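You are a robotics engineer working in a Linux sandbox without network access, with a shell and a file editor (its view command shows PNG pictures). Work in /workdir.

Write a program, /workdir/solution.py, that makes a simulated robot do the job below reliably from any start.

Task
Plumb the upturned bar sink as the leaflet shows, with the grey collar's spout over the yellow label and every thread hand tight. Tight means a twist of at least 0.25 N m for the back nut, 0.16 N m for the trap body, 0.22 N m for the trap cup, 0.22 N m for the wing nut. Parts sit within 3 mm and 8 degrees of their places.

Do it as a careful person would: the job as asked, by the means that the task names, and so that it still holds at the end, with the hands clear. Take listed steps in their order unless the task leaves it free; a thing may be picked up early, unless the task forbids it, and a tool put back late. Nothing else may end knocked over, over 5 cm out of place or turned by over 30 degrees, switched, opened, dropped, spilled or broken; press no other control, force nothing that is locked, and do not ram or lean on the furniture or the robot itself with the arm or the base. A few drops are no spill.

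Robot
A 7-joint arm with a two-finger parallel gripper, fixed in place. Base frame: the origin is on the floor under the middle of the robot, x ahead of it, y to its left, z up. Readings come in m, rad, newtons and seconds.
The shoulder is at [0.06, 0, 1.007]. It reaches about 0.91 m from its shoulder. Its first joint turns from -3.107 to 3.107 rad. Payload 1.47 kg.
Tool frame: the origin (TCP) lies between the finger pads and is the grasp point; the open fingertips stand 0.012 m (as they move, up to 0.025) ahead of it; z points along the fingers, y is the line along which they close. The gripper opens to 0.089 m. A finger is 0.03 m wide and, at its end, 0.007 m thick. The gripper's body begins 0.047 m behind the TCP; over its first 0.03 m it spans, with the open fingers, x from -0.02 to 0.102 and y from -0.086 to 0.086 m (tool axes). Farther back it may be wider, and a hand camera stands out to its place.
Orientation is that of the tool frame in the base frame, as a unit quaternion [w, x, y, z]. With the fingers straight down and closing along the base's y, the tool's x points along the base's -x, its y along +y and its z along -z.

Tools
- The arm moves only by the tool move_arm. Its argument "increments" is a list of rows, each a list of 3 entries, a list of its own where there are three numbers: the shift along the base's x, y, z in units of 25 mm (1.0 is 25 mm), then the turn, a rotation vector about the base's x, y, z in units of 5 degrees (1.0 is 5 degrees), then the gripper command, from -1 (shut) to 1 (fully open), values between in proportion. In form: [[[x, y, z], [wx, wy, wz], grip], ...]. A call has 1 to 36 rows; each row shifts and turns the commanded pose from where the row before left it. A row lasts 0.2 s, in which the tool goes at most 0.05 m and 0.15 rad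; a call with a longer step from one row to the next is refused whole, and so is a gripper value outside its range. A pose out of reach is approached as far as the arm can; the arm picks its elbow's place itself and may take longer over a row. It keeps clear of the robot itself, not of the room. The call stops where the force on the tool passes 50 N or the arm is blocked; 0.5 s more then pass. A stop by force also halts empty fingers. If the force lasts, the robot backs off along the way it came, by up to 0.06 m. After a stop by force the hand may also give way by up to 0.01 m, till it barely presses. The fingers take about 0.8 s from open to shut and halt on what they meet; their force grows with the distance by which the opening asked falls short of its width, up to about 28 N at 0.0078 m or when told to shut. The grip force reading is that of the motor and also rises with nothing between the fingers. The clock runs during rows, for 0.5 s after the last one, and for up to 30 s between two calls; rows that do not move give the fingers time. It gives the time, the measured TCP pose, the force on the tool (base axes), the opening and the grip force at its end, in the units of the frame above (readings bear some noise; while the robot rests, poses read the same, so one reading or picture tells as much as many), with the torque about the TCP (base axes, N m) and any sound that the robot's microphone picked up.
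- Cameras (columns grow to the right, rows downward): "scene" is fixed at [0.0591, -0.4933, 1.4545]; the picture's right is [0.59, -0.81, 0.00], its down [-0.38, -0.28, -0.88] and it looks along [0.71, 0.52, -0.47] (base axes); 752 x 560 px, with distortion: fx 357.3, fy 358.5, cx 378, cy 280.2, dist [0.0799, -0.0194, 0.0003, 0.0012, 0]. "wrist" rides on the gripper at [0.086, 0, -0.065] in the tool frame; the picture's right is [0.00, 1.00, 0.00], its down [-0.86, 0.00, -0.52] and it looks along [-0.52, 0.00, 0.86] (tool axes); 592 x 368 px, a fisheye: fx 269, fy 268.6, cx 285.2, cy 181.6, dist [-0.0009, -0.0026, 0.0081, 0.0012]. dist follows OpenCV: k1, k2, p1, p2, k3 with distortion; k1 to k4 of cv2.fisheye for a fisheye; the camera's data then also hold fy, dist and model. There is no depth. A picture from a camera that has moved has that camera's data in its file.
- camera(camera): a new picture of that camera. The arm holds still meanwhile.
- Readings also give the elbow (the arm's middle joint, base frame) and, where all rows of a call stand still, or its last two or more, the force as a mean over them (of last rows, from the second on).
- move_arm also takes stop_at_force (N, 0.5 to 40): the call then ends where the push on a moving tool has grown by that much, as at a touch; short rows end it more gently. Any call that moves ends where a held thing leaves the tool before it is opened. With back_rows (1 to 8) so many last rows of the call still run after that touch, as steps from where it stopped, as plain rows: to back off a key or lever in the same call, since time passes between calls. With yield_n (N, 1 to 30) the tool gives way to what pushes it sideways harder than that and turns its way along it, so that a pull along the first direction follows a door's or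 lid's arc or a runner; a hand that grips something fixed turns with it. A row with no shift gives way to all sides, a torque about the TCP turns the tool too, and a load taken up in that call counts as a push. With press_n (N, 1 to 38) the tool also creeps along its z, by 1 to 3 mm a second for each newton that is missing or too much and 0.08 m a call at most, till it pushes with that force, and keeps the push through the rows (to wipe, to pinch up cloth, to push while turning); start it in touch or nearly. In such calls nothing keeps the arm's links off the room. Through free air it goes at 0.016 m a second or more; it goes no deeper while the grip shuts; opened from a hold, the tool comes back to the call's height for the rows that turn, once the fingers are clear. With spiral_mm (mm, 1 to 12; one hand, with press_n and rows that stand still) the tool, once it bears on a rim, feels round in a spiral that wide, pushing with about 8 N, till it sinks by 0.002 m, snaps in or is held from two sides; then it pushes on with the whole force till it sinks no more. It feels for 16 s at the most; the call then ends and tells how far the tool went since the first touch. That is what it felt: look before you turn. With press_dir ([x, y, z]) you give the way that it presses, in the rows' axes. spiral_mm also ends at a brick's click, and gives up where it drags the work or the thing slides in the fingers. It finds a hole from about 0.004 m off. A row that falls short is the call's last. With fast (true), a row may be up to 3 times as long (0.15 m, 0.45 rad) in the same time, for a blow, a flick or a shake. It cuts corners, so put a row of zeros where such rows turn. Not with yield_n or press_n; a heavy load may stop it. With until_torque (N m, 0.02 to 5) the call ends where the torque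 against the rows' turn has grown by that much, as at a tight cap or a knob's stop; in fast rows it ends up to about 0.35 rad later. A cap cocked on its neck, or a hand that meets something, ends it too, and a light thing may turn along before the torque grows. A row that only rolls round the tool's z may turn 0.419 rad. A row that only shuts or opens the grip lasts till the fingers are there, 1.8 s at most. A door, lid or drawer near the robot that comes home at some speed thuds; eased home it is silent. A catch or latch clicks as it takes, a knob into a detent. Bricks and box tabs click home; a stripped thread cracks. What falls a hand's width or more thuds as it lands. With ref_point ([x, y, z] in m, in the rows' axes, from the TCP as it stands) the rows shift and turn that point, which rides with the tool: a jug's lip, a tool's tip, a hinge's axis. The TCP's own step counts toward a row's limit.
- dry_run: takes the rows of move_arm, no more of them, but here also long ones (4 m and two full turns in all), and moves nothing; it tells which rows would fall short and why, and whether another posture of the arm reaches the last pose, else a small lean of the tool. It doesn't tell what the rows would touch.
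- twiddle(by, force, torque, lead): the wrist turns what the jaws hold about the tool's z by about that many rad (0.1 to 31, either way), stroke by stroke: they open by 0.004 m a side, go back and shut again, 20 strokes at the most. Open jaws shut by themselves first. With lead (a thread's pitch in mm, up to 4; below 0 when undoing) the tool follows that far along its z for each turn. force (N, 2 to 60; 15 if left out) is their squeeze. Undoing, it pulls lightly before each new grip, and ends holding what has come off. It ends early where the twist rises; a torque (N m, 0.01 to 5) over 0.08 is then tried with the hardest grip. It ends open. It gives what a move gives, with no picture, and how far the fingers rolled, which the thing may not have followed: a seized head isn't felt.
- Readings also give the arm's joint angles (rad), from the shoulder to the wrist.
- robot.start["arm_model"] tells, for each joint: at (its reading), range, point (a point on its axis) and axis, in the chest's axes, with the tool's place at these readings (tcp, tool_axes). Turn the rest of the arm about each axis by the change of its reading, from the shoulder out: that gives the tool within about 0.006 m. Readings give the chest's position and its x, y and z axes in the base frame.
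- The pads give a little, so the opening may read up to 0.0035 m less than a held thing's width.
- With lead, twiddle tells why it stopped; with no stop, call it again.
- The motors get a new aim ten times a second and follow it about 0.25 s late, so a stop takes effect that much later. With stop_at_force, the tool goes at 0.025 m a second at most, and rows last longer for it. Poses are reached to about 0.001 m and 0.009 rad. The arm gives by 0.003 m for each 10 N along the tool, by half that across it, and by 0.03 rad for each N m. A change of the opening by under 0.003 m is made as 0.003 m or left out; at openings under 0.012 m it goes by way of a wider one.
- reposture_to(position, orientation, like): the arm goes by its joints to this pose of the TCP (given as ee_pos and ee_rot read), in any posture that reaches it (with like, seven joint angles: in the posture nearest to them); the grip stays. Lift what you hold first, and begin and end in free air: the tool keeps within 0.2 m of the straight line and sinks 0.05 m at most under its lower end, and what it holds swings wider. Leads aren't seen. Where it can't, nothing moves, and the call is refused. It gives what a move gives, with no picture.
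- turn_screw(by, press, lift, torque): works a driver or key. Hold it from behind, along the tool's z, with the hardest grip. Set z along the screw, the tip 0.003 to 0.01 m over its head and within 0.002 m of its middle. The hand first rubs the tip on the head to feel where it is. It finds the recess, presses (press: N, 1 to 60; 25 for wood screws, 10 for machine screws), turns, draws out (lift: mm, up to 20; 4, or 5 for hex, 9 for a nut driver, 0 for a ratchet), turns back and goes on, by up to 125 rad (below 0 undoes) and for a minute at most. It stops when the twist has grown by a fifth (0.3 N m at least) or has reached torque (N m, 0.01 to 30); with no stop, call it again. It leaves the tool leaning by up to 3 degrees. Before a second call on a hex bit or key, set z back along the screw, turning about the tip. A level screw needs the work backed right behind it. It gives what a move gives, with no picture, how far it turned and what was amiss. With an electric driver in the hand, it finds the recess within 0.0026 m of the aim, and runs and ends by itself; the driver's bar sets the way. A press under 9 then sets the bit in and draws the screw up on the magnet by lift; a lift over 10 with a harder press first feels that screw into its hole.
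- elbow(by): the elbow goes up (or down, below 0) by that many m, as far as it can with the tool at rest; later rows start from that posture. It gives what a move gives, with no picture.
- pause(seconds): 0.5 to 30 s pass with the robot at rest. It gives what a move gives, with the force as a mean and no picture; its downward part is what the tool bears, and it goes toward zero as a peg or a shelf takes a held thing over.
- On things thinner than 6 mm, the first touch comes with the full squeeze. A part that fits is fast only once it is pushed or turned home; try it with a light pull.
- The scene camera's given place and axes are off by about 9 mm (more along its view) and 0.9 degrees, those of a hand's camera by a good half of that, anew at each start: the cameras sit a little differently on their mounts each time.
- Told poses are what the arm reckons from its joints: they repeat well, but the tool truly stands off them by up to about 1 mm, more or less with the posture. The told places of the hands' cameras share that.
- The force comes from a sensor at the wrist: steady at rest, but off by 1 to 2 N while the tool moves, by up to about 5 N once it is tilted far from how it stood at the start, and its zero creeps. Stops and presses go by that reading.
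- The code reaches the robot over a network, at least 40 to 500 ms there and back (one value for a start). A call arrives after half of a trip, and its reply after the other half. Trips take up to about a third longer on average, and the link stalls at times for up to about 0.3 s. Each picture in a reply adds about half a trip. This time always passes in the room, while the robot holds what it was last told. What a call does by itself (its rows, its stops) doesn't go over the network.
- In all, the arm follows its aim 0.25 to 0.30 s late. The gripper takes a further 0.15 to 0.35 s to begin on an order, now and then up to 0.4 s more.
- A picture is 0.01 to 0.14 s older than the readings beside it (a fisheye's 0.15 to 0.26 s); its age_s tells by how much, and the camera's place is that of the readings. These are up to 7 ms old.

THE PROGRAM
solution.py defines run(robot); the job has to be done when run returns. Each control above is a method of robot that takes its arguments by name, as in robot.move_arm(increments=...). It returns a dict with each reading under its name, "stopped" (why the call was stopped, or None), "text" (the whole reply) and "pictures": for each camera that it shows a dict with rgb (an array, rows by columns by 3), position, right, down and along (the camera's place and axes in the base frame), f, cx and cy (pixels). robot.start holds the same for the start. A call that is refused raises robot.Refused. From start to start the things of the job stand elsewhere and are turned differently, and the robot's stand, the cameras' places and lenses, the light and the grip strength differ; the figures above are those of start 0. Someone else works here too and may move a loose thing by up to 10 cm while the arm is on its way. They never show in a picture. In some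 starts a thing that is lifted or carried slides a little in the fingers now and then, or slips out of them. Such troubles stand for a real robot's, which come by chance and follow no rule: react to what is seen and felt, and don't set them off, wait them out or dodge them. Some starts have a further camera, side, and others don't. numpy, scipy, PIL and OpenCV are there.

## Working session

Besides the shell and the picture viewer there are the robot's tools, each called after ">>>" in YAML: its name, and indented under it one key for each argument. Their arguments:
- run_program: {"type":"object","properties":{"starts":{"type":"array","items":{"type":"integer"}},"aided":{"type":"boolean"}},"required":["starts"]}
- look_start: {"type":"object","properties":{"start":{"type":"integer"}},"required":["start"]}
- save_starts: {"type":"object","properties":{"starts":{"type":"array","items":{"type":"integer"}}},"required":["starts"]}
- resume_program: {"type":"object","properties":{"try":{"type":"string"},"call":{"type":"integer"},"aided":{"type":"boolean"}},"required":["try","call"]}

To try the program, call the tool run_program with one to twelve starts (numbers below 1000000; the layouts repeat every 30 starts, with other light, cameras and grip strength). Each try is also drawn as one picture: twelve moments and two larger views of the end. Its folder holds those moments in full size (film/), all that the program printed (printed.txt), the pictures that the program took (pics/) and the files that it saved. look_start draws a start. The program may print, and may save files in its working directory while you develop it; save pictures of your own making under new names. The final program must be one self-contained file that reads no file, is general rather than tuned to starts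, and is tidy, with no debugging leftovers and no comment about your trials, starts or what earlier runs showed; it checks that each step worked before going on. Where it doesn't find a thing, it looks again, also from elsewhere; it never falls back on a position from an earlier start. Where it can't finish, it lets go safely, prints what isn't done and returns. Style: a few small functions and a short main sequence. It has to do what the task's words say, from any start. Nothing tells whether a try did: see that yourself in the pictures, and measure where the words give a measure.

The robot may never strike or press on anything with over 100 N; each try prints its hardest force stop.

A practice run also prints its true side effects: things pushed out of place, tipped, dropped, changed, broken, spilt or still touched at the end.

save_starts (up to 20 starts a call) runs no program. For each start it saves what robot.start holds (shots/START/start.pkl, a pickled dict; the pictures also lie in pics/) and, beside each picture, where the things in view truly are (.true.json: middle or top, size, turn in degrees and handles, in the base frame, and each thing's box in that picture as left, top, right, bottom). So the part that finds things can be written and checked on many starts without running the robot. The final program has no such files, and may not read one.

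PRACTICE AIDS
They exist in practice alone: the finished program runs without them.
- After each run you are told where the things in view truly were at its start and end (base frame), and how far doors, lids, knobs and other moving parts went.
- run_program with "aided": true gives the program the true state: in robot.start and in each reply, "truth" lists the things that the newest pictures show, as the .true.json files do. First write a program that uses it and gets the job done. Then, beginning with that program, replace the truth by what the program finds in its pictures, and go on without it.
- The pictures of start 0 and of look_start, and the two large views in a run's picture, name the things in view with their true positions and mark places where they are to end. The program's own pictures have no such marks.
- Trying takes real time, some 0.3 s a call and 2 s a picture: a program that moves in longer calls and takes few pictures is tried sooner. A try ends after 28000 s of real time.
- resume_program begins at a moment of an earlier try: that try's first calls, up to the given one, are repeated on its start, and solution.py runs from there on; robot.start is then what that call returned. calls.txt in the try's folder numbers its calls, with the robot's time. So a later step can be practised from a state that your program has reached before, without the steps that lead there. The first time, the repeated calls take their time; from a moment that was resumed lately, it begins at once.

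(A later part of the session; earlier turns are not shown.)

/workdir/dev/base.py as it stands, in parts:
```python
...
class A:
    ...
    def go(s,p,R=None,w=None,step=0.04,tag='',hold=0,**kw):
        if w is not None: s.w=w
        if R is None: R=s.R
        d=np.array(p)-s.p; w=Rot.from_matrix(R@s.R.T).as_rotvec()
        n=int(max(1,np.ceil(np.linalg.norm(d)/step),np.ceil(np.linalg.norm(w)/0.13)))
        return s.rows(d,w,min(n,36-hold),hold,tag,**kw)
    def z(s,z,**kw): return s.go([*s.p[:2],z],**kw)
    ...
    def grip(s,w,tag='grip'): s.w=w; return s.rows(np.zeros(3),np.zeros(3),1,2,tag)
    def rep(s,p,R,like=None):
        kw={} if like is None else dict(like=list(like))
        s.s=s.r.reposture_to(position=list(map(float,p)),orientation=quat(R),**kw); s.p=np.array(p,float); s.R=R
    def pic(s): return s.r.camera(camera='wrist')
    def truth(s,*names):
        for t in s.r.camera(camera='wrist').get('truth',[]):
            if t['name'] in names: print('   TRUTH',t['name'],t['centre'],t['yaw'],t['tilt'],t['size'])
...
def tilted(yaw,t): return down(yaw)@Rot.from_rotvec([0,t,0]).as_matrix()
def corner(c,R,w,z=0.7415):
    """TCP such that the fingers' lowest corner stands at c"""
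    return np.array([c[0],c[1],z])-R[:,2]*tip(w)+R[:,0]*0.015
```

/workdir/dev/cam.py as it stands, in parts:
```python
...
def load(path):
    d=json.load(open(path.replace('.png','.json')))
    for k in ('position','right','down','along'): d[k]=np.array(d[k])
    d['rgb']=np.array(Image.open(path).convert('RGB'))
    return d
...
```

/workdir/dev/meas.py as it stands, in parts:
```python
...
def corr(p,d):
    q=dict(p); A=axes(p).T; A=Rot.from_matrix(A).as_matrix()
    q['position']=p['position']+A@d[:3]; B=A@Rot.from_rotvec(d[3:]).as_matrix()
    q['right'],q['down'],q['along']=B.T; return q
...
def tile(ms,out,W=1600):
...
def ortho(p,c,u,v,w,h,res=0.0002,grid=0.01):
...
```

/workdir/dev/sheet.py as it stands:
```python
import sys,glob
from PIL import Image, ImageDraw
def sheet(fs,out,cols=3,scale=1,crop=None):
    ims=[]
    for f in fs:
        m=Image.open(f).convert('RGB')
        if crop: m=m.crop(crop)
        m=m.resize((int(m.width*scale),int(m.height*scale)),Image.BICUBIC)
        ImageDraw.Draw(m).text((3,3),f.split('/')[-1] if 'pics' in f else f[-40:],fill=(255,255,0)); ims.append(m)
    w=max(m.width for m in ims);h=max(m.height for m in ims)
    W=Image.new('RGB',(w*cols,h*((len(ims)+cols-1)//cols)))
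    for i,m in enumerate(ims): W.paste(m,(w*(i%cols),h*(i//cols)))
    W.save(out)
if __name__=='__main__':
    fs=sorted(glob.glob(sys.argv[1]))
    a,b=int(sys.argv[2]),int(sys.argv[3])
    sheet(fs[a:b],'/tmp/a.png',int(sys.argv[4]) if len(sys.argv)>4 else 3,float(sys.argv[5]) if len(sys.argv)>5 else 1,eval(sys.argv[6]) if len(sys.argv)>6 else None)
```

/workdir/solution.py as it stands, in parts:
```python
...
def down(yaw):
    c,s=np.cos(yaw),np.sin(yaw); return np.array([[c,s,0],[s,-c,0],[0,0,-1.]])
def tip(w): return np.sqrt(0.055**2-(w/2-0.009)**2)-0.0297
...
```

View /workdir/runs/016_start1/film.png

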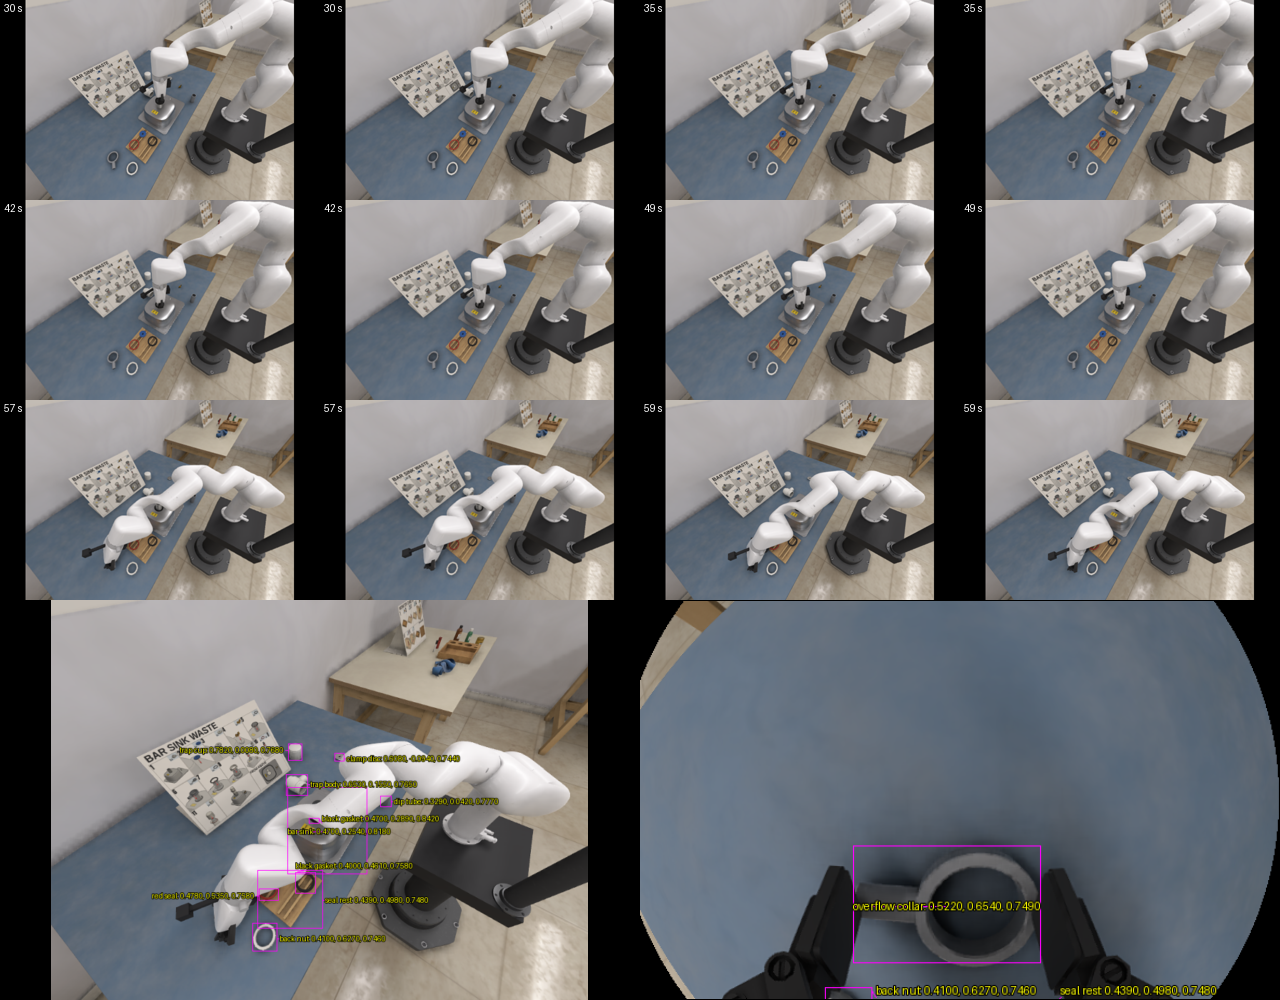

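```bash
cd /workdir; tail -12 runs/016_start1/calls.txt; ls runs/016_start1/pics | tail -12;  python3 dev/sheet.py 'runs/016_start1/pics/*wrist.png' -4 100 2 1.2
```

```text
34 43.4 s camera
35 44.4 s move_arm
36 45.7 s move_arm
37 49.3 s move_arm
38 49.5 s camera
39 50.8 s move_arm
40 51.0 s camera
41 54.2 s move_arm
42 56.6 s move_arm
43 56.8 s camera
44 58.8 s move_arm
45 59.0 s camera
044_wrist.json
044_wrist.png
049_wrist.json
049_wrist.png
051_wrist.json
051_wrist.png
055_wrist.json
055_wrist.png
057_wrist.json
057_wrist.png
```

View /tmp/a.png

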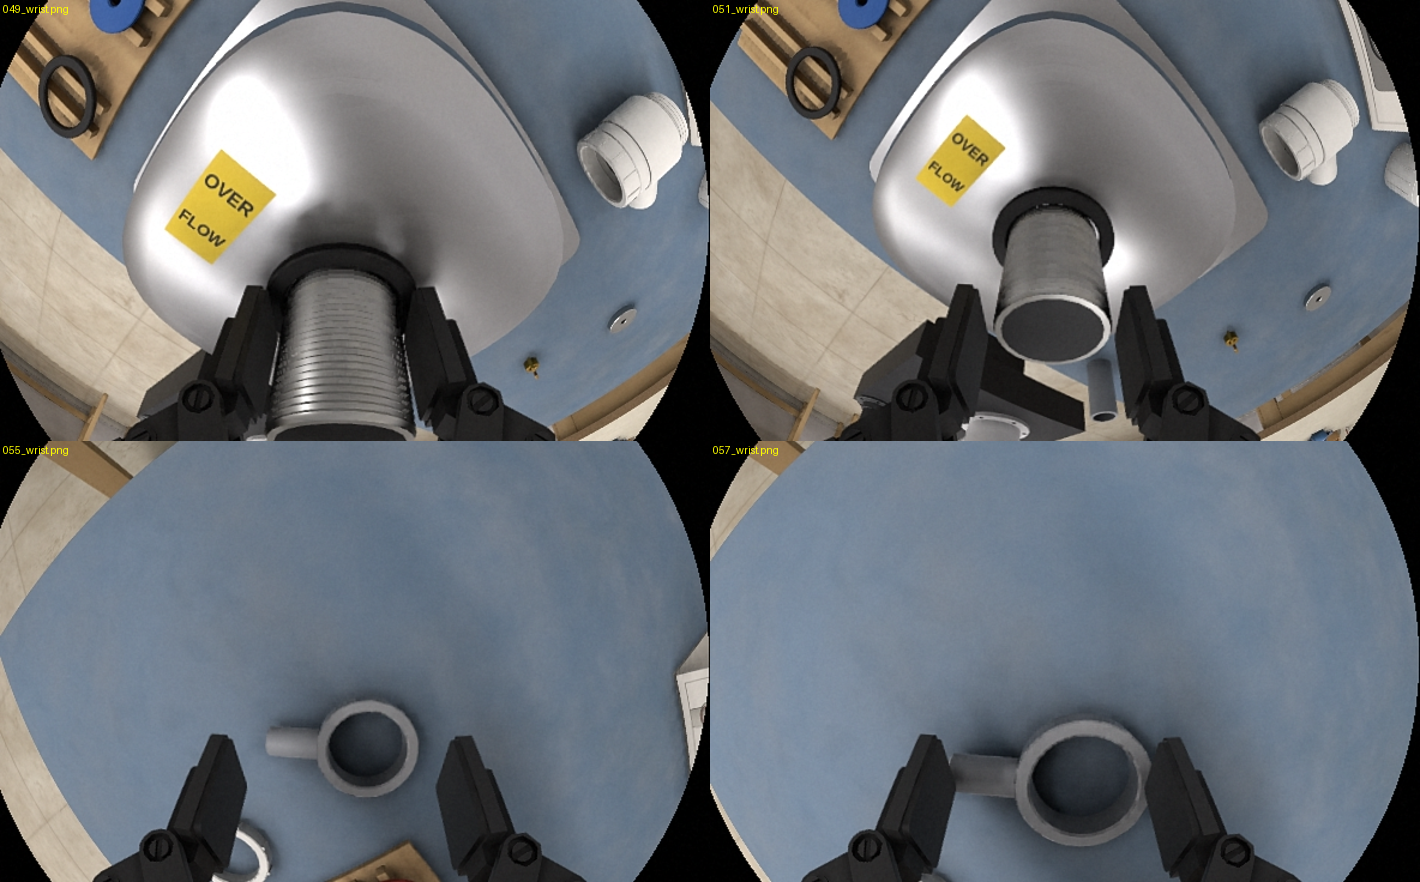

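```bash
cd /workdir; ls runs/016_start1/film runs/016_start1; python3 -c "
import pickle
d=pickle.load(open('shots/1/start.pkl','rb'))
import pprint
pprint.pprint(d['arm_model']); print(d['text']); print(d.keys())
"
```

```text
runs/016_start1:
calls.txt
film
film.png
pics
printed.txt
solution.py

runs/016_start1/film:
00_30s.png
01_30s.png
02_35s.png
03_35s.png
04_42s.png
05_42s.png
06_49s.png
07_49s.png
08_57s.png
09_57s.png
10_59s.png
11_59s.png
{'at': [-0.60406, -0.50684, 0.27, 2.11569, 0.1302, 1.51774, 2.76757],
 'axis': [[0.0, 0.0, 1.0],
          [0.568, 0.8231, 0.0],
          [-0.3996, 0.2757, 0.8743],
          [0.3555, 0.9257, -0.1295],
          [0.9297, -0.3645, -0.053],
          [0.365, 0.931, 0.0002],
          [0.0002, 0.0001, -1.0]],
 'point': [[0.06, 0.0, 0.0],
           [0.06, 0.0, 0.0],
           [-0.0571, 0.0808, 0.2562],
           [-0.0127, 0.0672, 0.2807],
           [0.3132, -0.0498, 0.3393],
           [0.3132, -0.0498, 0.3393],
           [0.3839, -0.0775, 0.2423]],
 'range': [[-3.05433, 3.05433],
           [-2.02458, 2.05949],
           [-3.05433, 3.05433],
           [-0.05236, 3.15905],
           [-3.05433, 3.05433],
           [-1.65806, 3.10669],
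           [-3.05433, 3.05433]],
 'slides': [False, False, False, False, False, False, False],
 'tcp': [0.384, -0.0775, 0.0925],
 'tool_axes': [[-1.0, -0.0003, -0.0002],
               [-0.0003, 1.0, 0.0001],
               [0.0002, 0.0001, -1.0]]}
time: 0.0
ee_pos: [0.3841, -0.0774, 1.0994]
ee_rot: [0.0, 0.0, 1.0, 0.0]
wrist_force: [0.0, 0.0, 0.0]
torque: [0.0, 0.0, 0.0]
opening: 0.0888
grip_force: 0.1
joint angles: [-0.604, -0.506, 0.271, 2.115, 0.131, 1.518, 2.768]
elbow: [-0.0131, 0.067, 1.2879]
chest position: [-0.0001, -0.0002, 1.007]
chest axes: [[1.0, 0.0004, 0.0], [-0.0004, 1.0, 0.0], [0.0, 0.0, 1.0]]
dict_keys(['stopped', 'text', 'time', 'ee_pos', 'ee_rot', 'wrist_force', 'torque', 'opening', 'grip_force', 'joint angles', 'elbow', 'chest position', 'chest axes', 'pictures', 'arm_model'])
```

View /workdir/runs/016_start1/film/10_59s.png

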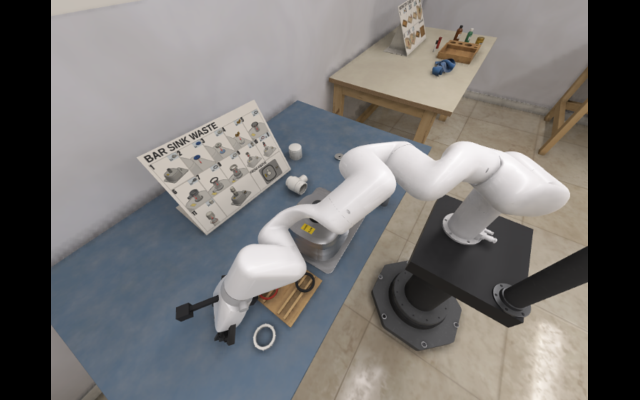

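```bash
cd /workdir; cat > dev/kin.py <<'E'
import numpy as np
from scipy.spatial.transform import Rotation as Rot
class Kin:
    def __init__(s,start):
        m=start['arm_model']; C=np.array(start['chest axes']).T; c=np.array(start['chest position'])
        s.q0=np.array(m['at']); s.lim=np.array(m['range'])
        s.ax=np.array(m['axis'])@C.T; s.ax/=np.linalg.norm(s.ax,axis=1,keepdims=True)
        s.pt=np.array(m['point'])@C.T+c; s.tcp=C@m['tcp']+c; s.R0=C@np.array(m['tool_axes']).T
    def fk(s,q):
        Rs=Rot.from_rotvec(s.ax*(q-s.q0)[:,None]).as_matrix()
        R=np.eye(3); t=np.zeros(3); pts=[]; axs=[]
        for i in range(7):
            pts.append(R@s.pt[i]+t); axs.append(R@s.ax[i])
            t=R@(s.pt[i]-Rs[i]@s.pt[i])+t; R=R@Rs[i]
        return R@s.tcp+t,R@s.R0,np.array(pts),np.array(axs)
    def ik(s,p,R,q,n=60,free=(0,1,3,4,5,6)):
        q=np.array(q,float); free=list(free)
        for i in range(n):
            P,Q,pts,axs=s.fk(q)
            e=np.r_[p-P,0.3*Rot.from_matrix(R@Q.T).as_rotvec()]
            if np.linalg.norm(e)<2e-4: return q
            J=np.r_[np.cross(axs,P-pts).T,0.3*axs.T][:,free]
            d=J.T@np.linalg.solve(J@J.T+1e-4*np.eye(6),e)
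            q[free]+=d*min(1,0.4/np.abs(d).max()); q=np.clip(q,s.lim[:,0],s.lim[:,1])
        return None
E
cat > dev/t.py <<'E'
import pickle; from kin import *; from base import *
d=pickle.load(open('../shots/1/start.pkl','rb')); k=Kin(d)
np.set_printoptions(precision=3,suppress=True)
for c,t in (([0.52,0.653],30),([0.52,0.653],20),([0.52,0.653],45),([0.409,0.627],0),([0.4727,0.2729],0)):
    y=np.arctan2(c[1],c[0]-0.06); R=tilted(y,np.radians(t)); p=corner(c,R,0.056)
    q=k.ik(p,R,[y,0.3,0,1.5,0,1.5,0]); print(c,t,q)
    if q is not None: print(k.fk(q)[2])
E
cd dev; python3 t.py; cat ../runs/016_start1/pics/055_wrist.json
```

```text
[0.52, 0.653] 30 [ 0.957  1.143  0.     1.051  0.     0.424 -0.   ]
[[ 0.06  -0.     1.007]
 [ 0.06  -0.     1.007]
 [ 0.213  0.218  1.129]
 [ 0.226  0.236  1.081]
 [ 0.412  0.5    0.944]
 [ 0.412  0.5    0.944]
 [ 0.478  0.593  0.898]]
[0.52, 0.653] 20 None
[0.52, 0.653] 45 [ 0.957  1.085  0.     1.346 -0.    -0.074  0.   ]
[[ 0.06  -0.     1.007]
 [ 0.06  -0.     1.007]
 [ 0.209  0.212  1.144]
 [ 0.223  0.232  1.097]
 [ 0.386  0.462  0.888]
 [ 0.386  0.462  0.888]
 [ 0.456  0.562  0.874]]
[0.409, 0.627] 0 None
[0.4727, 0.2729] 0 [0.584 0.452 0.    2.083 0.    0.606 0.   ]
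[[ 0.06  -0.     1.007]
 [ 0.06  -0.     1.007]
 [ 0.167  0.07   1.271]
 [ 0.206  0.097  1.248]
 [ 0.422  0.239  1.01 ]
 [ 0.422  0.239  1.01 ]
 [ 0.485  0.281  0.913]]
{"position": [0.5464, 0.69, 0.9264], "right": [0.8171, -0.5765, 0.0008], "down": [-0.5764, -0.817, 0.0166], "along": [-0.0088, -0.014, -0.9999], "f": 269.0, "cx": 285.2, "cy": 181.6, "fy": 268.6, "dist": [-0.0009, -0.0026, 0.0081, 0.0012], "model": "fisheye", "age_s": 0.213}
```

```bash
cd /workdir; python3 - <<'E'
import pickle,pprint
d=pickle.load(open('shots/1/start.pkl','rb'))
open('dev/start1.py','w').write('START1='+pprint.pformat({k:d[k] for k in ('arm_model','chest axes','chest position')},width=200)+'\n')
E
cat >> dev/base.py <<'E'
def fly(a,p,R,tag='fly'):
    k=Kin(START1); p=np.array(p,float); y=np.arctan2(p[1],p[0]-0.06)
    j7=(y-np.arctan2(R[1,0],R[0,0])+np.pi)%(2*np.pi)-np.pi
    q=k.ik(p,R,[y,0.3,0,1.5,0,1.0,j7]); 
    if q is None: print('no ik',p); a.rep(p,R); return
    t=a.s['time']; a.rep(p,R,q.tolist()); print(tag,'dt',round(a.s['time']-t,1),'want',np.round(q,2),'got',a.s['joint angles'],'err',np.round((p-a.s['ee_pos'])*1000,1))
def azim(c): return np.arctan2(c[1],c[0]-0.06)
E
cat dev/kin.py dev/start1.py dev/base.py > dev/head.py; cat dev/head.py > solution.py; cat >> solution.py <<'E'
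def run(robot):
    a=A(robot,w=0.051)
    tail=np.array([0.4727,0.2729])
    a.z(0.97,w=0.032)
    c=np.array([0.509,0.6616]); y=azim(c); R=tilted(y,np.radians(32))
    side=np.array([-np.sin(y),np.cos(y)])
    p=corner(c+side*0.023-np.array([np.cos(y),np.sin(y)])*0.002,R,0.012,0.746)
    fly(a,p+[0,0,0.17]-R[:,0]*[0.05,0.05,0],R); a.go(p+[0,0,0.05],tag='above',w=0.024); print(a.s['joint angles']); a.pic()
    a.go(p,step=0.005,tag='at',stop_at_force=4); a.pic()
    a.grip(0.0); a.truth('overflow collar')
    a.go(p+[0,0,0.1],step=0.02,tag='up'); a.truth('overflow collar')
    S=np.array([0.36,-0.15]); y2=azim(S); R2=tilted(y2,np.radians(32)); side=np.array([-np.sin(y2),np.cos(y2)])
    p2=corner(S+side*0.023-np.array([np.cos(y2),np.sin(y2)])*0.002,R2,0.012,0.746)
    fly(a,[0.42,0.48,1.05],R); fly(a,[*p2[:2],1.05],R2); a.truth('overflow collar')
    a.go(p2+[0,0,0.015]); print(a.s['joint angles']);a.go(p2-[0,0,0.004],step=0.003,stop_at_force=3,tag='set'); a.grip(0.024); a.z(0.86); a.truth('overflow collar','bar sink')
E
```

```text
(no output)
```

>>> resume_program:
  try: "016_start1"
  call: 40
  aided: true

```text
start 1: the program crashed; ended at 68 s after 12 calls; force stops 0; side effects: none; picture: runs/017_start1/film.png
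truly, at the start (base frame, m): bar sink middle [0.474, 0.238, 0.818], turned -89.0 degrees; black gasket middle [0.402, 0.537, 0.758], turned -91.0 degrees; overflow collar middle [0.52, 0.653, 0.749], turned -38.0 degrees; black gasket middle [0.4, 0.461, 0.758], turned -91.0 degrees; dip tube middle [0.329, 0.042, 0.777], turned -28.0 degrees; red seal middle [0.478, 0.535, 0.758], turned -91.0 degrees; blue washer middle [0.476, 0.459, 0.758], turned -91.0 degrees; clamp disc middle [0.608, -0.094, 0.744], turned -147.0 degrees; back nut middle [0.41, 0.627, 0.746], turned -99.0 degrees; trap body middle [0.653, 0.155, 0.765], turned -93.0 degrees; trap cup middle [0.782, 0.008, 0.768], turned 150.0 degrees; wing nut middle [0.479, -0.048, 0.75], turned 82.0 degrees
truly, at the end (base frame, m): bar sink middle [0.474, 0.238, 0.818], turned -89.0 degrees; black gasket middle [0.474, 0.273, 0.842], turned -134.0 degrees; overflow collar middle [0.517, 0.656, 0.749], turned -39.0 degrees; black gasket middle [0.4, 0.461, 0.758], turned -91.0 degrees; dip tube middle [0.329, 0.042, 0.777], turned -28.0 degrees; red seal middle [0.478, 0.535, 0.758], turned -91.0 degrees; blue washer middle [0.476, 0.459, 0.758], turned -91.0 degrees; clamp disc middle [0.608, -0.094, 0.744], turned -147.0 degrees; back nut middle [0.41, 0.627, 0.746], turned -99.0 degrees; trap body middle [0.653, 0.155, 0.765], turned -93.0 degrees; trap cup middle [0.782, 0.008, 0.768], turned 150.0 degrees; wing nut middle [0.479, -0.048, 0.75], turned 82.0 degrees; seal rest middle [0.439, 0.498, 0.748], turned -91.0 degrees
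fly dt 1.7 want [ 1.01  0.66  0.    1.4  -0.03  0.53  0.06] got [0.998, 0.663, 0.012, 1.388, -0.04, 0.541, 0.059] err [-0.2 -0.4  0.4]
above t=56.8 p=[0.4879, 0.6728, 0.8261] yaw=0.974 F=[0.7, 0.6, 0.1] T=[-0.08, 0.11, 0.01] o=0.0236 g=0.1 j7=0.072 
[1.0, 0.998, 0.007, 1.162, -0.054, 0.424, 0.072]
at t=60.2 p=[0.4892, 0.6729, 0.7861] yaw=0.975 F=[0.3, 1.3, 1.1] T=[-0.16, 0.06, -0.02] o=0.0236 g=0.0 j7=0.077 stopped in row 11: the force on the tool changed by as much as was asked; the commanded pose now lie
grip t=63.0 p=[0.4882, 0.6723, 0.7847] yaw=0.974 F=[0.6, 1.0, 0.5] T=[-0.16, 0.1, -0.01] o=0.0 g=22.0 j7=0.079  mean force: [0.57, 1.13, 0.48]
   TRUTH overflow collar [0.517, 0.656, 0.749] -39.0 0 [0.084, 0.056, 0.018]
up t=65.0 p=[0.4885, 0.6717, 0.8739] yaw=0.974 F=[0.9, 1.1, 0.2] T=[-0.15, 0.14, 0.0] o=0.0 g=22.9 j7=0.072 
   TRUTH overflow collar [0.517, 0.656, 0.749] -39.0 0 [0.084, 0.056, 0.018]
fly dt 2.3 want [ 0.92  0.04  0.    1.98  0.05  0.57 -0.09] got [0.838, 0.033, 0.086, 1.988, 0.049, 0.56, -0.086] err [0.3 0.3 0.1]
Traceback (most recent call last):
  File "solution.py", line 111, in run
    fly(a,[0.42,0.48,1.05],R); fly(a,[*p2[:2],1.05],R2); a.truth('overflow collar')
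                               ~~~^^^^^^^^^^^^^^^^^^^^^
  File "solution.py", line 96, in fly
    t=a.s['time']; a.rep(p,R,q.tolist()); print(tag,'dt',round(a.s['time']-t,1),'want',np.round(q,2),'got',a.s['joint angles'],'err',np.round((p-a.s['ee_pos'])*1000,1))
                   ~~~~~^^^^^^^^^^^^^^^^
  File "solution.py", line 76, in rep
    s.s=s.r.reposture_to(position=list(map(float,p)),orientation=quat(R),**kw); s.p=np.array(p,float); s.R=R
        ~~~~~~~~~~~~~~~~^^^^^^^^^^^^^^^^^^^^^^^^^^^^^^^^^^^^^^^^^^^^^^^^^^^^^^
Refused: it found no way there; nothing moved
```

```bash
cd /workdir; tail -13 runs/017_start1/calls.txt; ls runs/017_start1/pics | tail -8;  python3 dev/sheet.py 'runs/017_start1/pics/*wrist.png' -4 100 2 1.2; cp /tmp/a.png /tmp/b.png; cd dev; cat > t.py <<'E'
from meas import *
import glob
D=np.load('d1b.npy'); fs=sorted(glob.glob('../runs/017_start1/pics/*wrist.png'))[-4:]+['../runs/016_start1/pics/055_wrist.png']
ms=[]
for f in fs:
    m=ortho(corr(load(f),D),[0.509,0.6616,0.758],[1,0,0],[0,1,0],0.06,0.06,0.0003)
    ms.append((255*(m/255.)**0.6).astype(np.uint8))
tile(ms,'/tmp/a.png',2050)
E
python3 t.py
```

```text
39 50.8 s move_arm
40 51.0 s camera
41 52.8 s move_arm
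42 54.5 s reposture_to
43 56.8 s move_arm
44 57.0 s camera
45 60.2 s move_arm
46 60.4 s camera
47 63.0 s move_arm
48 63.2 s camera
49 65.0 s move_arm
50 65.2 s camera
51 67.3 s reposture_to
058_wrist.json
058_wrist.png
061_wrist.json
061_wrist.png
063_wrist.json
063_wrist.png
065_wrist.json
065_wrist.png
```

View /tmp/a.png

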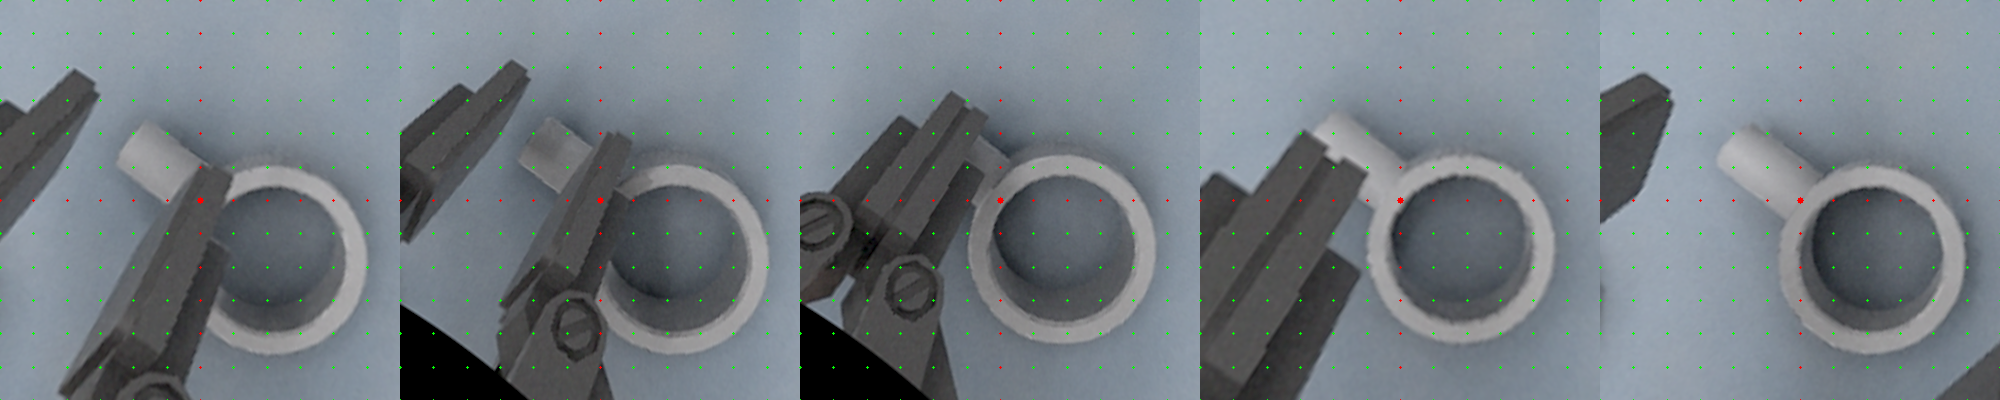

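View /tmp/b.png

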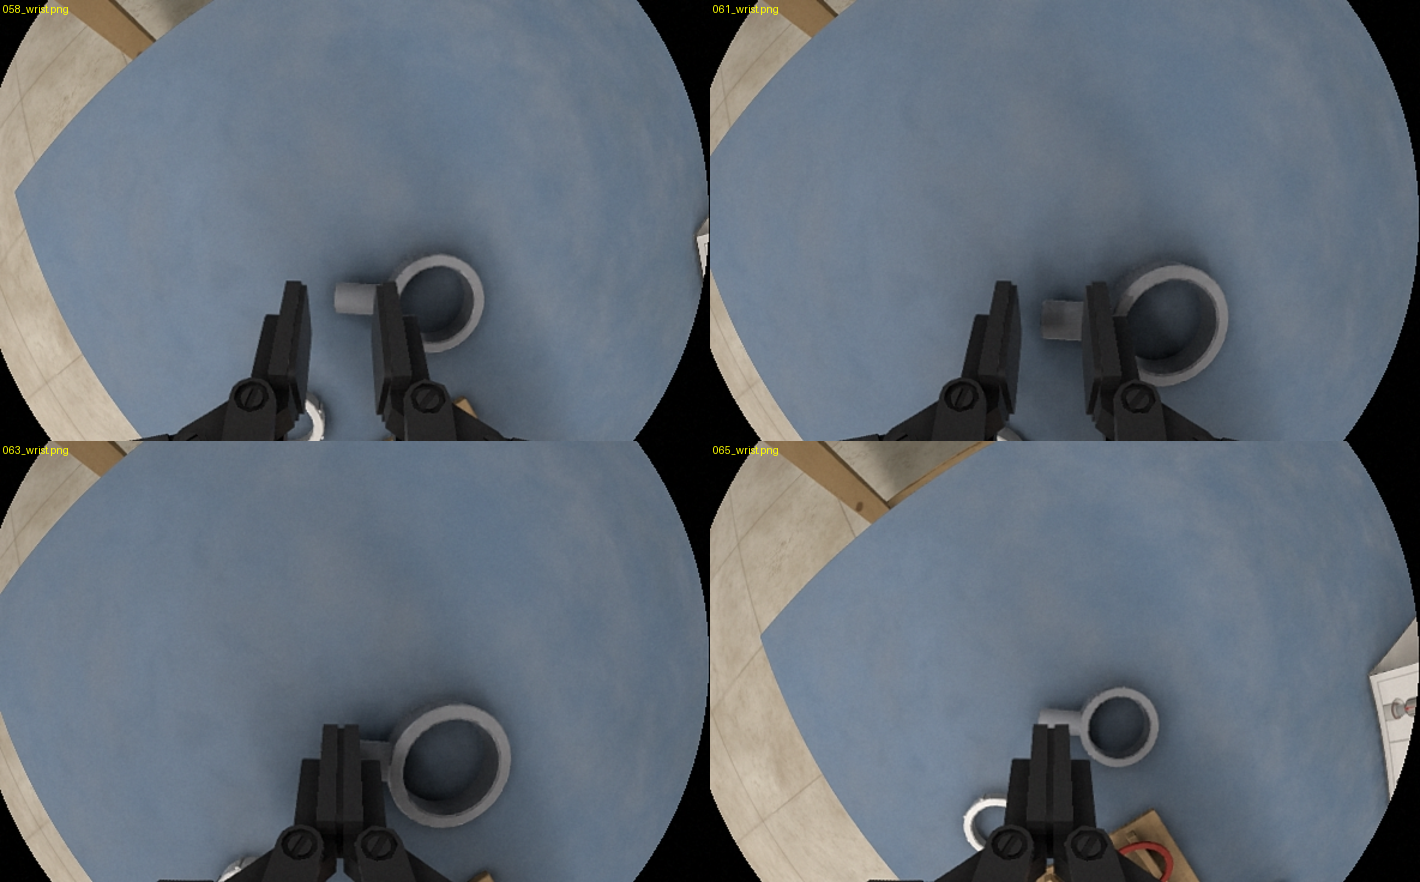

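```bash
cd /workdir; cat > dev/t.py <<'E'
import json,glob,pickle,numpy as np
import matplotlib
E
python3 dev/t.py; cat > dev/lay.py <<'E'
import json,glob,pickle,numpy as np,cv2
from PIL import Image
def things(s):
    th={}
    for f in glob.glob(f'/workdir/shots/{s}/pics/*.true.json'):
        for t in json.load(open(f))['things']: th[(t['name'],tuple(t['centre']))]=t
    return list(th.values())
if __name__=='__main__':
  W=np.full((5*330,6*330,3),255,np.uint8); names=set()
  for s in range(30):
    d=pickle.load(open(f'/workdir/shots/{s}/start.pkl','rb'))
    m=np.full((330,330,3),235,np.uint8); f=lambda p:(int(165-p[1]*220),int(300-p[0]*220))
    sh=np.array(d['chest position'])+d['arm_model']['point'][0]
    cv2.circle(m,f(sh),int(.72*220),(200,200,200)); cv2.circle(m,f(sh),4,(0,0,0))
    for t in things(s):
        names.add(t['name']); a=np.radians(t['yaw']); u=np.array([np.cos(a),np.sin(a)]); v=np.array([-u[1],u[0]]); c=np.array(t['centre'][:2]); sx,sy=t['size'][0]/2,t['size'][1]/2
        col={'bar sink':(90,90,90),'trap body':(255,0,255),'trap cup':(0,160,0),'overflow collar':(0,200,200),'back nut':(255,128,0),'red seal':(255,0,0),'blue washer':(0,0,255),'dip tube':(120,0,200),'wing nut':(160,140,0)}.get(t['name'],(0,0,0))
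        cv2.polylines(m,[np.array([f(c+i*sx*u+j*sy*v) for i,j in((1,1),(1,-1),(-1,-1),(-1,1))])],True,col)
        if t['name'] in('bar sink','trap body'): cv2.line(m,f(c),f(c+u*sx),col)
    cv2.putText(m,f"{s} sh={np.round(sh,2).tolist()}",(3,14),0,.45,(0,0,0))
    W[s//6*330:s//6*330+330,s%6*330:s%6*330+330]=m; W[:,s%6*330]=0; W[s//6*330]=0
  Image.fromarray(W).save('/tmp/a.png'); print(names)
E
python3 dev/lay.py
```

```text
{'overflow collar', 'back nut', 'seal rest', 'black gasket', 'wing nut', 'trap body', 'dip tube', 'blue washer', 'bar sink', 'clamp disc', 'trap cup', 'red seal'}Traceback (most recent call last):
  File "/workdir/dev/t.py", line 2, in <module>
    import matplotlib
ModuleNotFoundError: No module named 'matplotlib'
```

View /tmp/a.png

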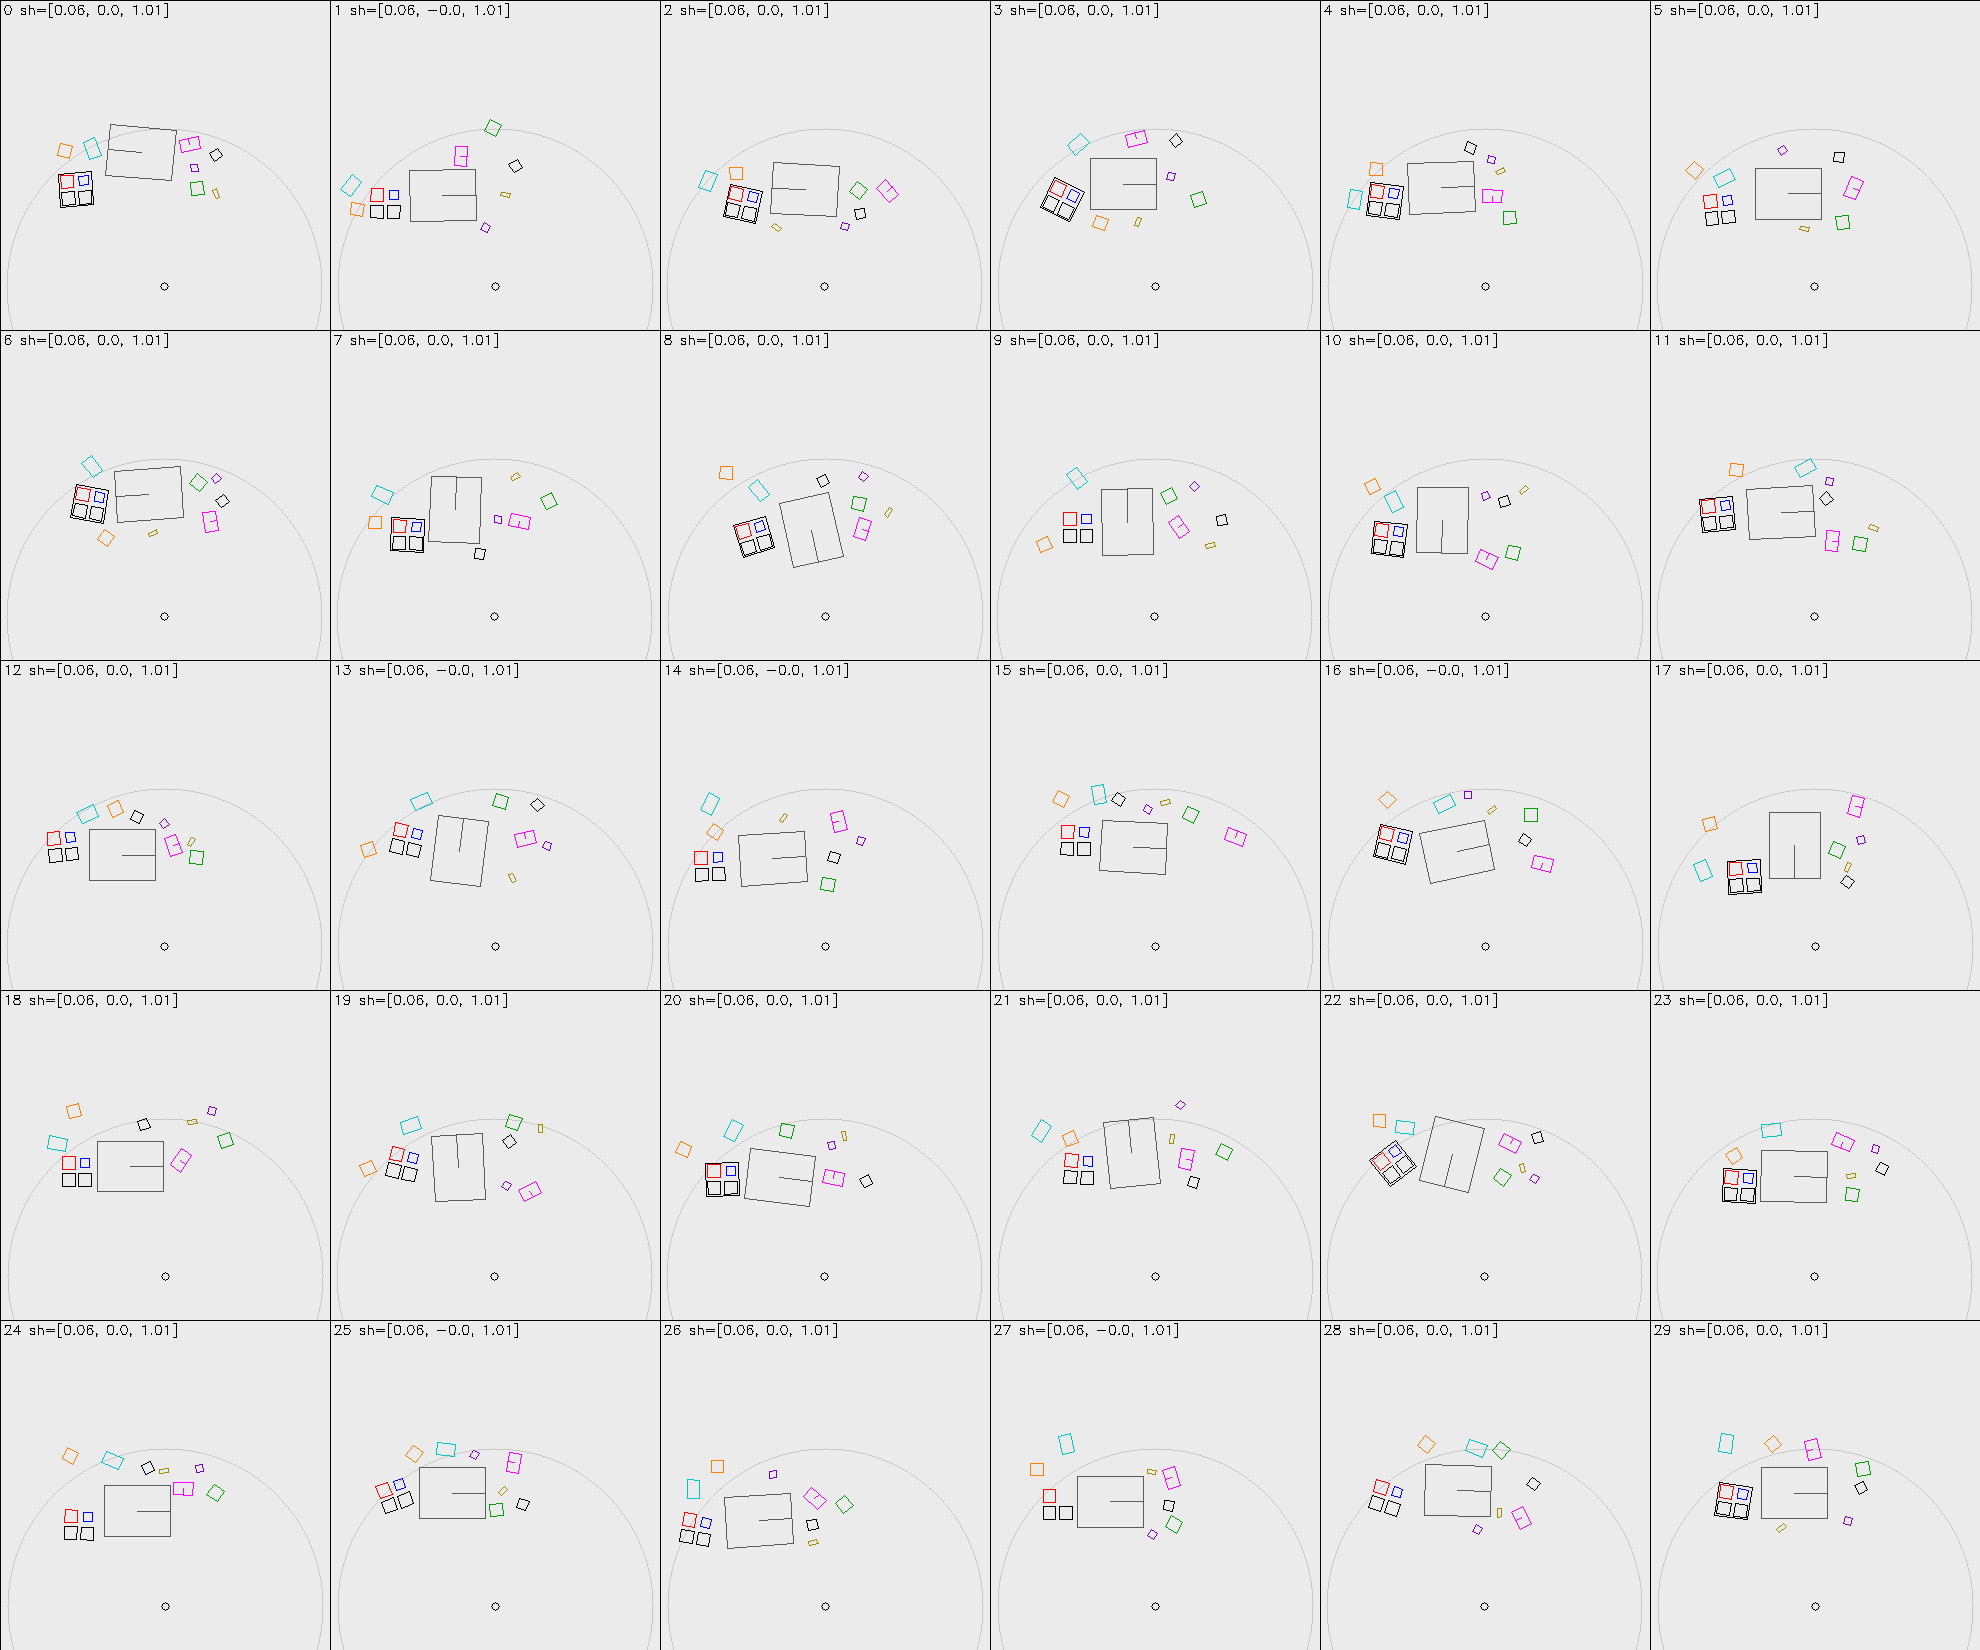

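```bash
cd /workdir; cat dev/head.py > solution.py; cat >> solution.py <<'E'
def run(robot):
    a=A(robot,w=0.032)
    tail=np.array([0.4727,0.2729])
    c=np.array([0.5305,0.6455]); y=azim(c); R=tilted(y,np.radians(32))
    def wall(c):
        y=azim(c); R=tilted(y,np.radians(32)); side=np.array([-np.sin(y),np.cos(y)])
        return corner(c-side*0.024-np.array([np.cos(y),np.sin(y)])*0.004,R,0.012,0.746),R
    p,R=wall(c)
    a.go(p+[0,0,0.05],R,tag='above',w=0.02); a.pic()
    a.go(p,step=0.005,tag='at',stop_at_force=4); a.pic()
    a.grip(0.0); a.truth('overflow collar')
    a.go(p+[0,0,0.1],step=0.02,tag='up'); a.truth('overflow collar')
    S=np.array([0.5,-0.25]); p2,R2=wall(S)
    a.go([0.47,0.58,0.98]); fly(a,[*p2[:2],0.98],R2); a.truth('overflow collar')
    a.go(p2+[0,0,0.012]); print(a.s['joint angles']);a.go(p2-[0,0,0.004],step=0.003,stop_at_force=3,tag='set'); a.grip(0.02); a.z(0.84); a.truth('overflow collar','bar sink')
    y=azim(S); fly(a,[*S,0.84],down(y)); a.grip(0.07); a.pic()
E
```

```text
(no output)
```

>>> resume_program:
  try: "017_start1"
  call: 42
  aided: true

```text
start 1: the program ran to its end; ended at 82 s after 19 calls; force stops 0; side effects: none; picture: runs/018_start1/film.png
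truly, at the start (base frame, m): bar sink middle [0.474, 0.238, 0.818], turned -89.0 degrees; black gasket middle [0.402, 0.537, 0.758], turned -91.0 degrees; overflow collar middle [0.52, 0.653, 0.749], turned -38.0 degrees; black gasket middle [0.4, 0.461, 0.758], turned -91.0 degrees; dip tube middle [0.329, 0.042, 0.777], turned -28.0 degrees; red seal middle [0.478, 0.535, 0.758], turned -91.0 degrees; blue washer middle [0.476, 0.459, 0.758], turned -91.0 degrees; clamp disc middle [0.608, -0.094, 0.744], turned -147.0 degrees; back nut middle [0.41, 0.627, 0.746], turned -99.0 degrees; trap body middle [0.653, 0.155, 0.765], turned -93.0 degrees; trap cup middle [0.782, 0.008, 0.768], turned 150.0 degrees; wing nut middle [0.479, -0.048, 0.75], turned 82.0 degrees
truly, at the end (base frame, m): bar sink middle [0.474, 0.238, 0.818], turned -89.0 degrees; black gasket middle [0.474, 0.273, 0.842], turned -134.0 degrees; overflow collar middle [0.507, -0.237, 0.749], turned -120.0 degrees; black gasket middle [0.4, 0.461, 0.758], turned -91.0 degrees; dip tube middle [0.329, 0.042, 0.777], turned -28.0 degrees; red seal middle [0.478, 0.535, 0.758], turned -91.0 degrees; blue washer middle [0.476, 0.459, 0.758], turned -91.0 degrees; clamp disc middle [0.608, -0.094, 0.744], turned -147.0 degrees; back nut middle [0.41, 0.627, 0.746], turned -99.0 degrees; trap body middle [0.653, 0.155, 0.765], turned -93.0 degrees; trap cup middle [0.782, 0.008, 0.768], turned 150.0 degrees; wing nut middle [0.479, -0.048, 0.75], turned 82.0 degrees
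above t=56.8 p=[0.5463, 0.6282, 0.8261] yaw=0.942 F=[0.8, 0.9, 0.5] T=[-0.14, 0.13, 0.01] o=0.0196 g=0.0 j7=-0.028 
at t=60.0 p=[0.5458, 0.6277, 0.7767] yaw=0.942 F=[0.8, 1.2, 0.5] T=[-0.19, 0.12, -0.01] o=0.0196 g=0.0 j7=-0.026 
grip t=62.3 p=[0.5457, 0.6277, 0.7768] yaw=0.942 F=[0.6, 1.3, 0.5] T=[-0.21, 0.09, -0.02] o=0.0076 g=27.7 j7=-0.026  mean force: [0.68, 1.08, 0.41]
   TRUTH overflow collar [0.517, 0.654, 0.75] -37.0 2 [0.084, 0.056, 0.018]
up t=64.3 p=[0.546, 0.6277, 0.8761] yaw=0.943 F=[0.5, 1.4, -0.3] T=[-0.17, 0.07, -0.03] o=0.0076 g=27.6 j7=-0.023 
   TRUTH overflow collar [0.517, 0.654, 0.85] -37.0 2 [0.084, 0.056, 0.018]
fly dt 2.8 want [-0.57 -0.2   0.    2.45  0.08  0.33 -0.12] got [-0.552, -0.204, -0.016, 2.456, 0.077, 0.335, -0.117] err [ 0.3 -0.1  0.6]
   TRUTH overflow collar [0.506, -0.237, 0.953] -120.0 2 [0.084, 0.056, 0.018]
[-0.951, 0.368, 0.501, 2.517, 0.562, -0.312, -0.604]
set t=74.0 p=[0.485, -0.2685, 0.7769] yaw=-0.513 F=[1.0, 1.5, 0.7] T=[-0.18, 0.15, -0.15] o=0.0076 g=28.5 j7=-0.6 stopped in row 6: the force on the tool changed by as much as was asked; the commanded pose now lies
grip t=75.8 p=[0.4845, -0.2678, 0.7769] yaw=-0.513 F=[0.9, 1.3, 0.5] T=[-0.14, 0.15, -0.13] o=0.0204 g=0.0 j7=-0.599  mean force: [0.83, 1.31, 0.7]
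   TRUTH bar sink [0.474, 0.238, 0.818] -89.0 0 [0.3, 0.23, 0.156]
   TRUTH overflow collar [0.507, -0.237, 0.749] -120.0 0 [0.084, 0.056, 0.018]
fly dt 2.2 want [-0.52  0.28  0.    2.07  0.    0.79  0.  ] got [-0.508, 0.284, -0.01, 2.072, 0.007, 0.785, -0.002] err [ 0.  -0.3  0.3]
grip t=81.5 p=[0.5001, -0.2492, 0.8402] yaw=-0.520 F=[-0.1, 0.1, 0.0] T=[-0.02, -0.02, -0.01] o=0.07 g=0.0 j7=-0.002  mean force: [0.1, 0.12, -0.01]
```

```bash
cd /workdir; tail -1 runs/018_start1/calls.txt; cat dev/head.py > solution.py; cat >> solution.py <<'E'
def run(robot):
    a=A(robot,w=0.07)
    tail=np.array([0.4727,0.2729]); S=np.array([0.5,-0.249])
    a.go([*S,0.83],down(np.radians(60))); a.z(0.744+tip(0.056),step=0.01); a.grip(0.045); a.z(0.96,tag='up'); a.pic()
    fly(a,[*tail,0.96],down(np.radians(91))); a.z(0.93,step=0.02,hold=1); a.truth('overflow collar')
    a.z(0.849+tip(0.056)-0.003,step=0.003,stop_at_force=4,tag='down'); a.truth('overflow collar')
    if a.p[2]>0.89: return
    a.grip(0.066); a.z(0.95); a.truth('overflow collar','bar sink')
    g=[0.4005,0.4615]
    fly(a,[*g,0.95],down(1.555)); a.z(0.80,w=0.068); a.z(0.753+tip(0.04),step=0.01); a.grip(0.038); a.pic()
    a.z(0.95,step=0.03,tag='up'); a.truth('black gasket')
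    fly(a,[*tail,0.95],down(0.0)); a.z(0.93,step=0.02,hold=1); a.truth('black gasket')
    a.z(0.896-0.003+tip(0.038),step=0.003,tag='down'); a.truth('black gasket')
    for w in (0.044,0.05,0.054,0.058,0.064):
        a.go([*tail,0.896-0.003+tip(w)],w=w,hold=2,tag='open'); a.truth('black gasket')
    a.z(0.93,step=0.02); a.truth('black gasket')
E
```

```text
61 81.7 s camera
```

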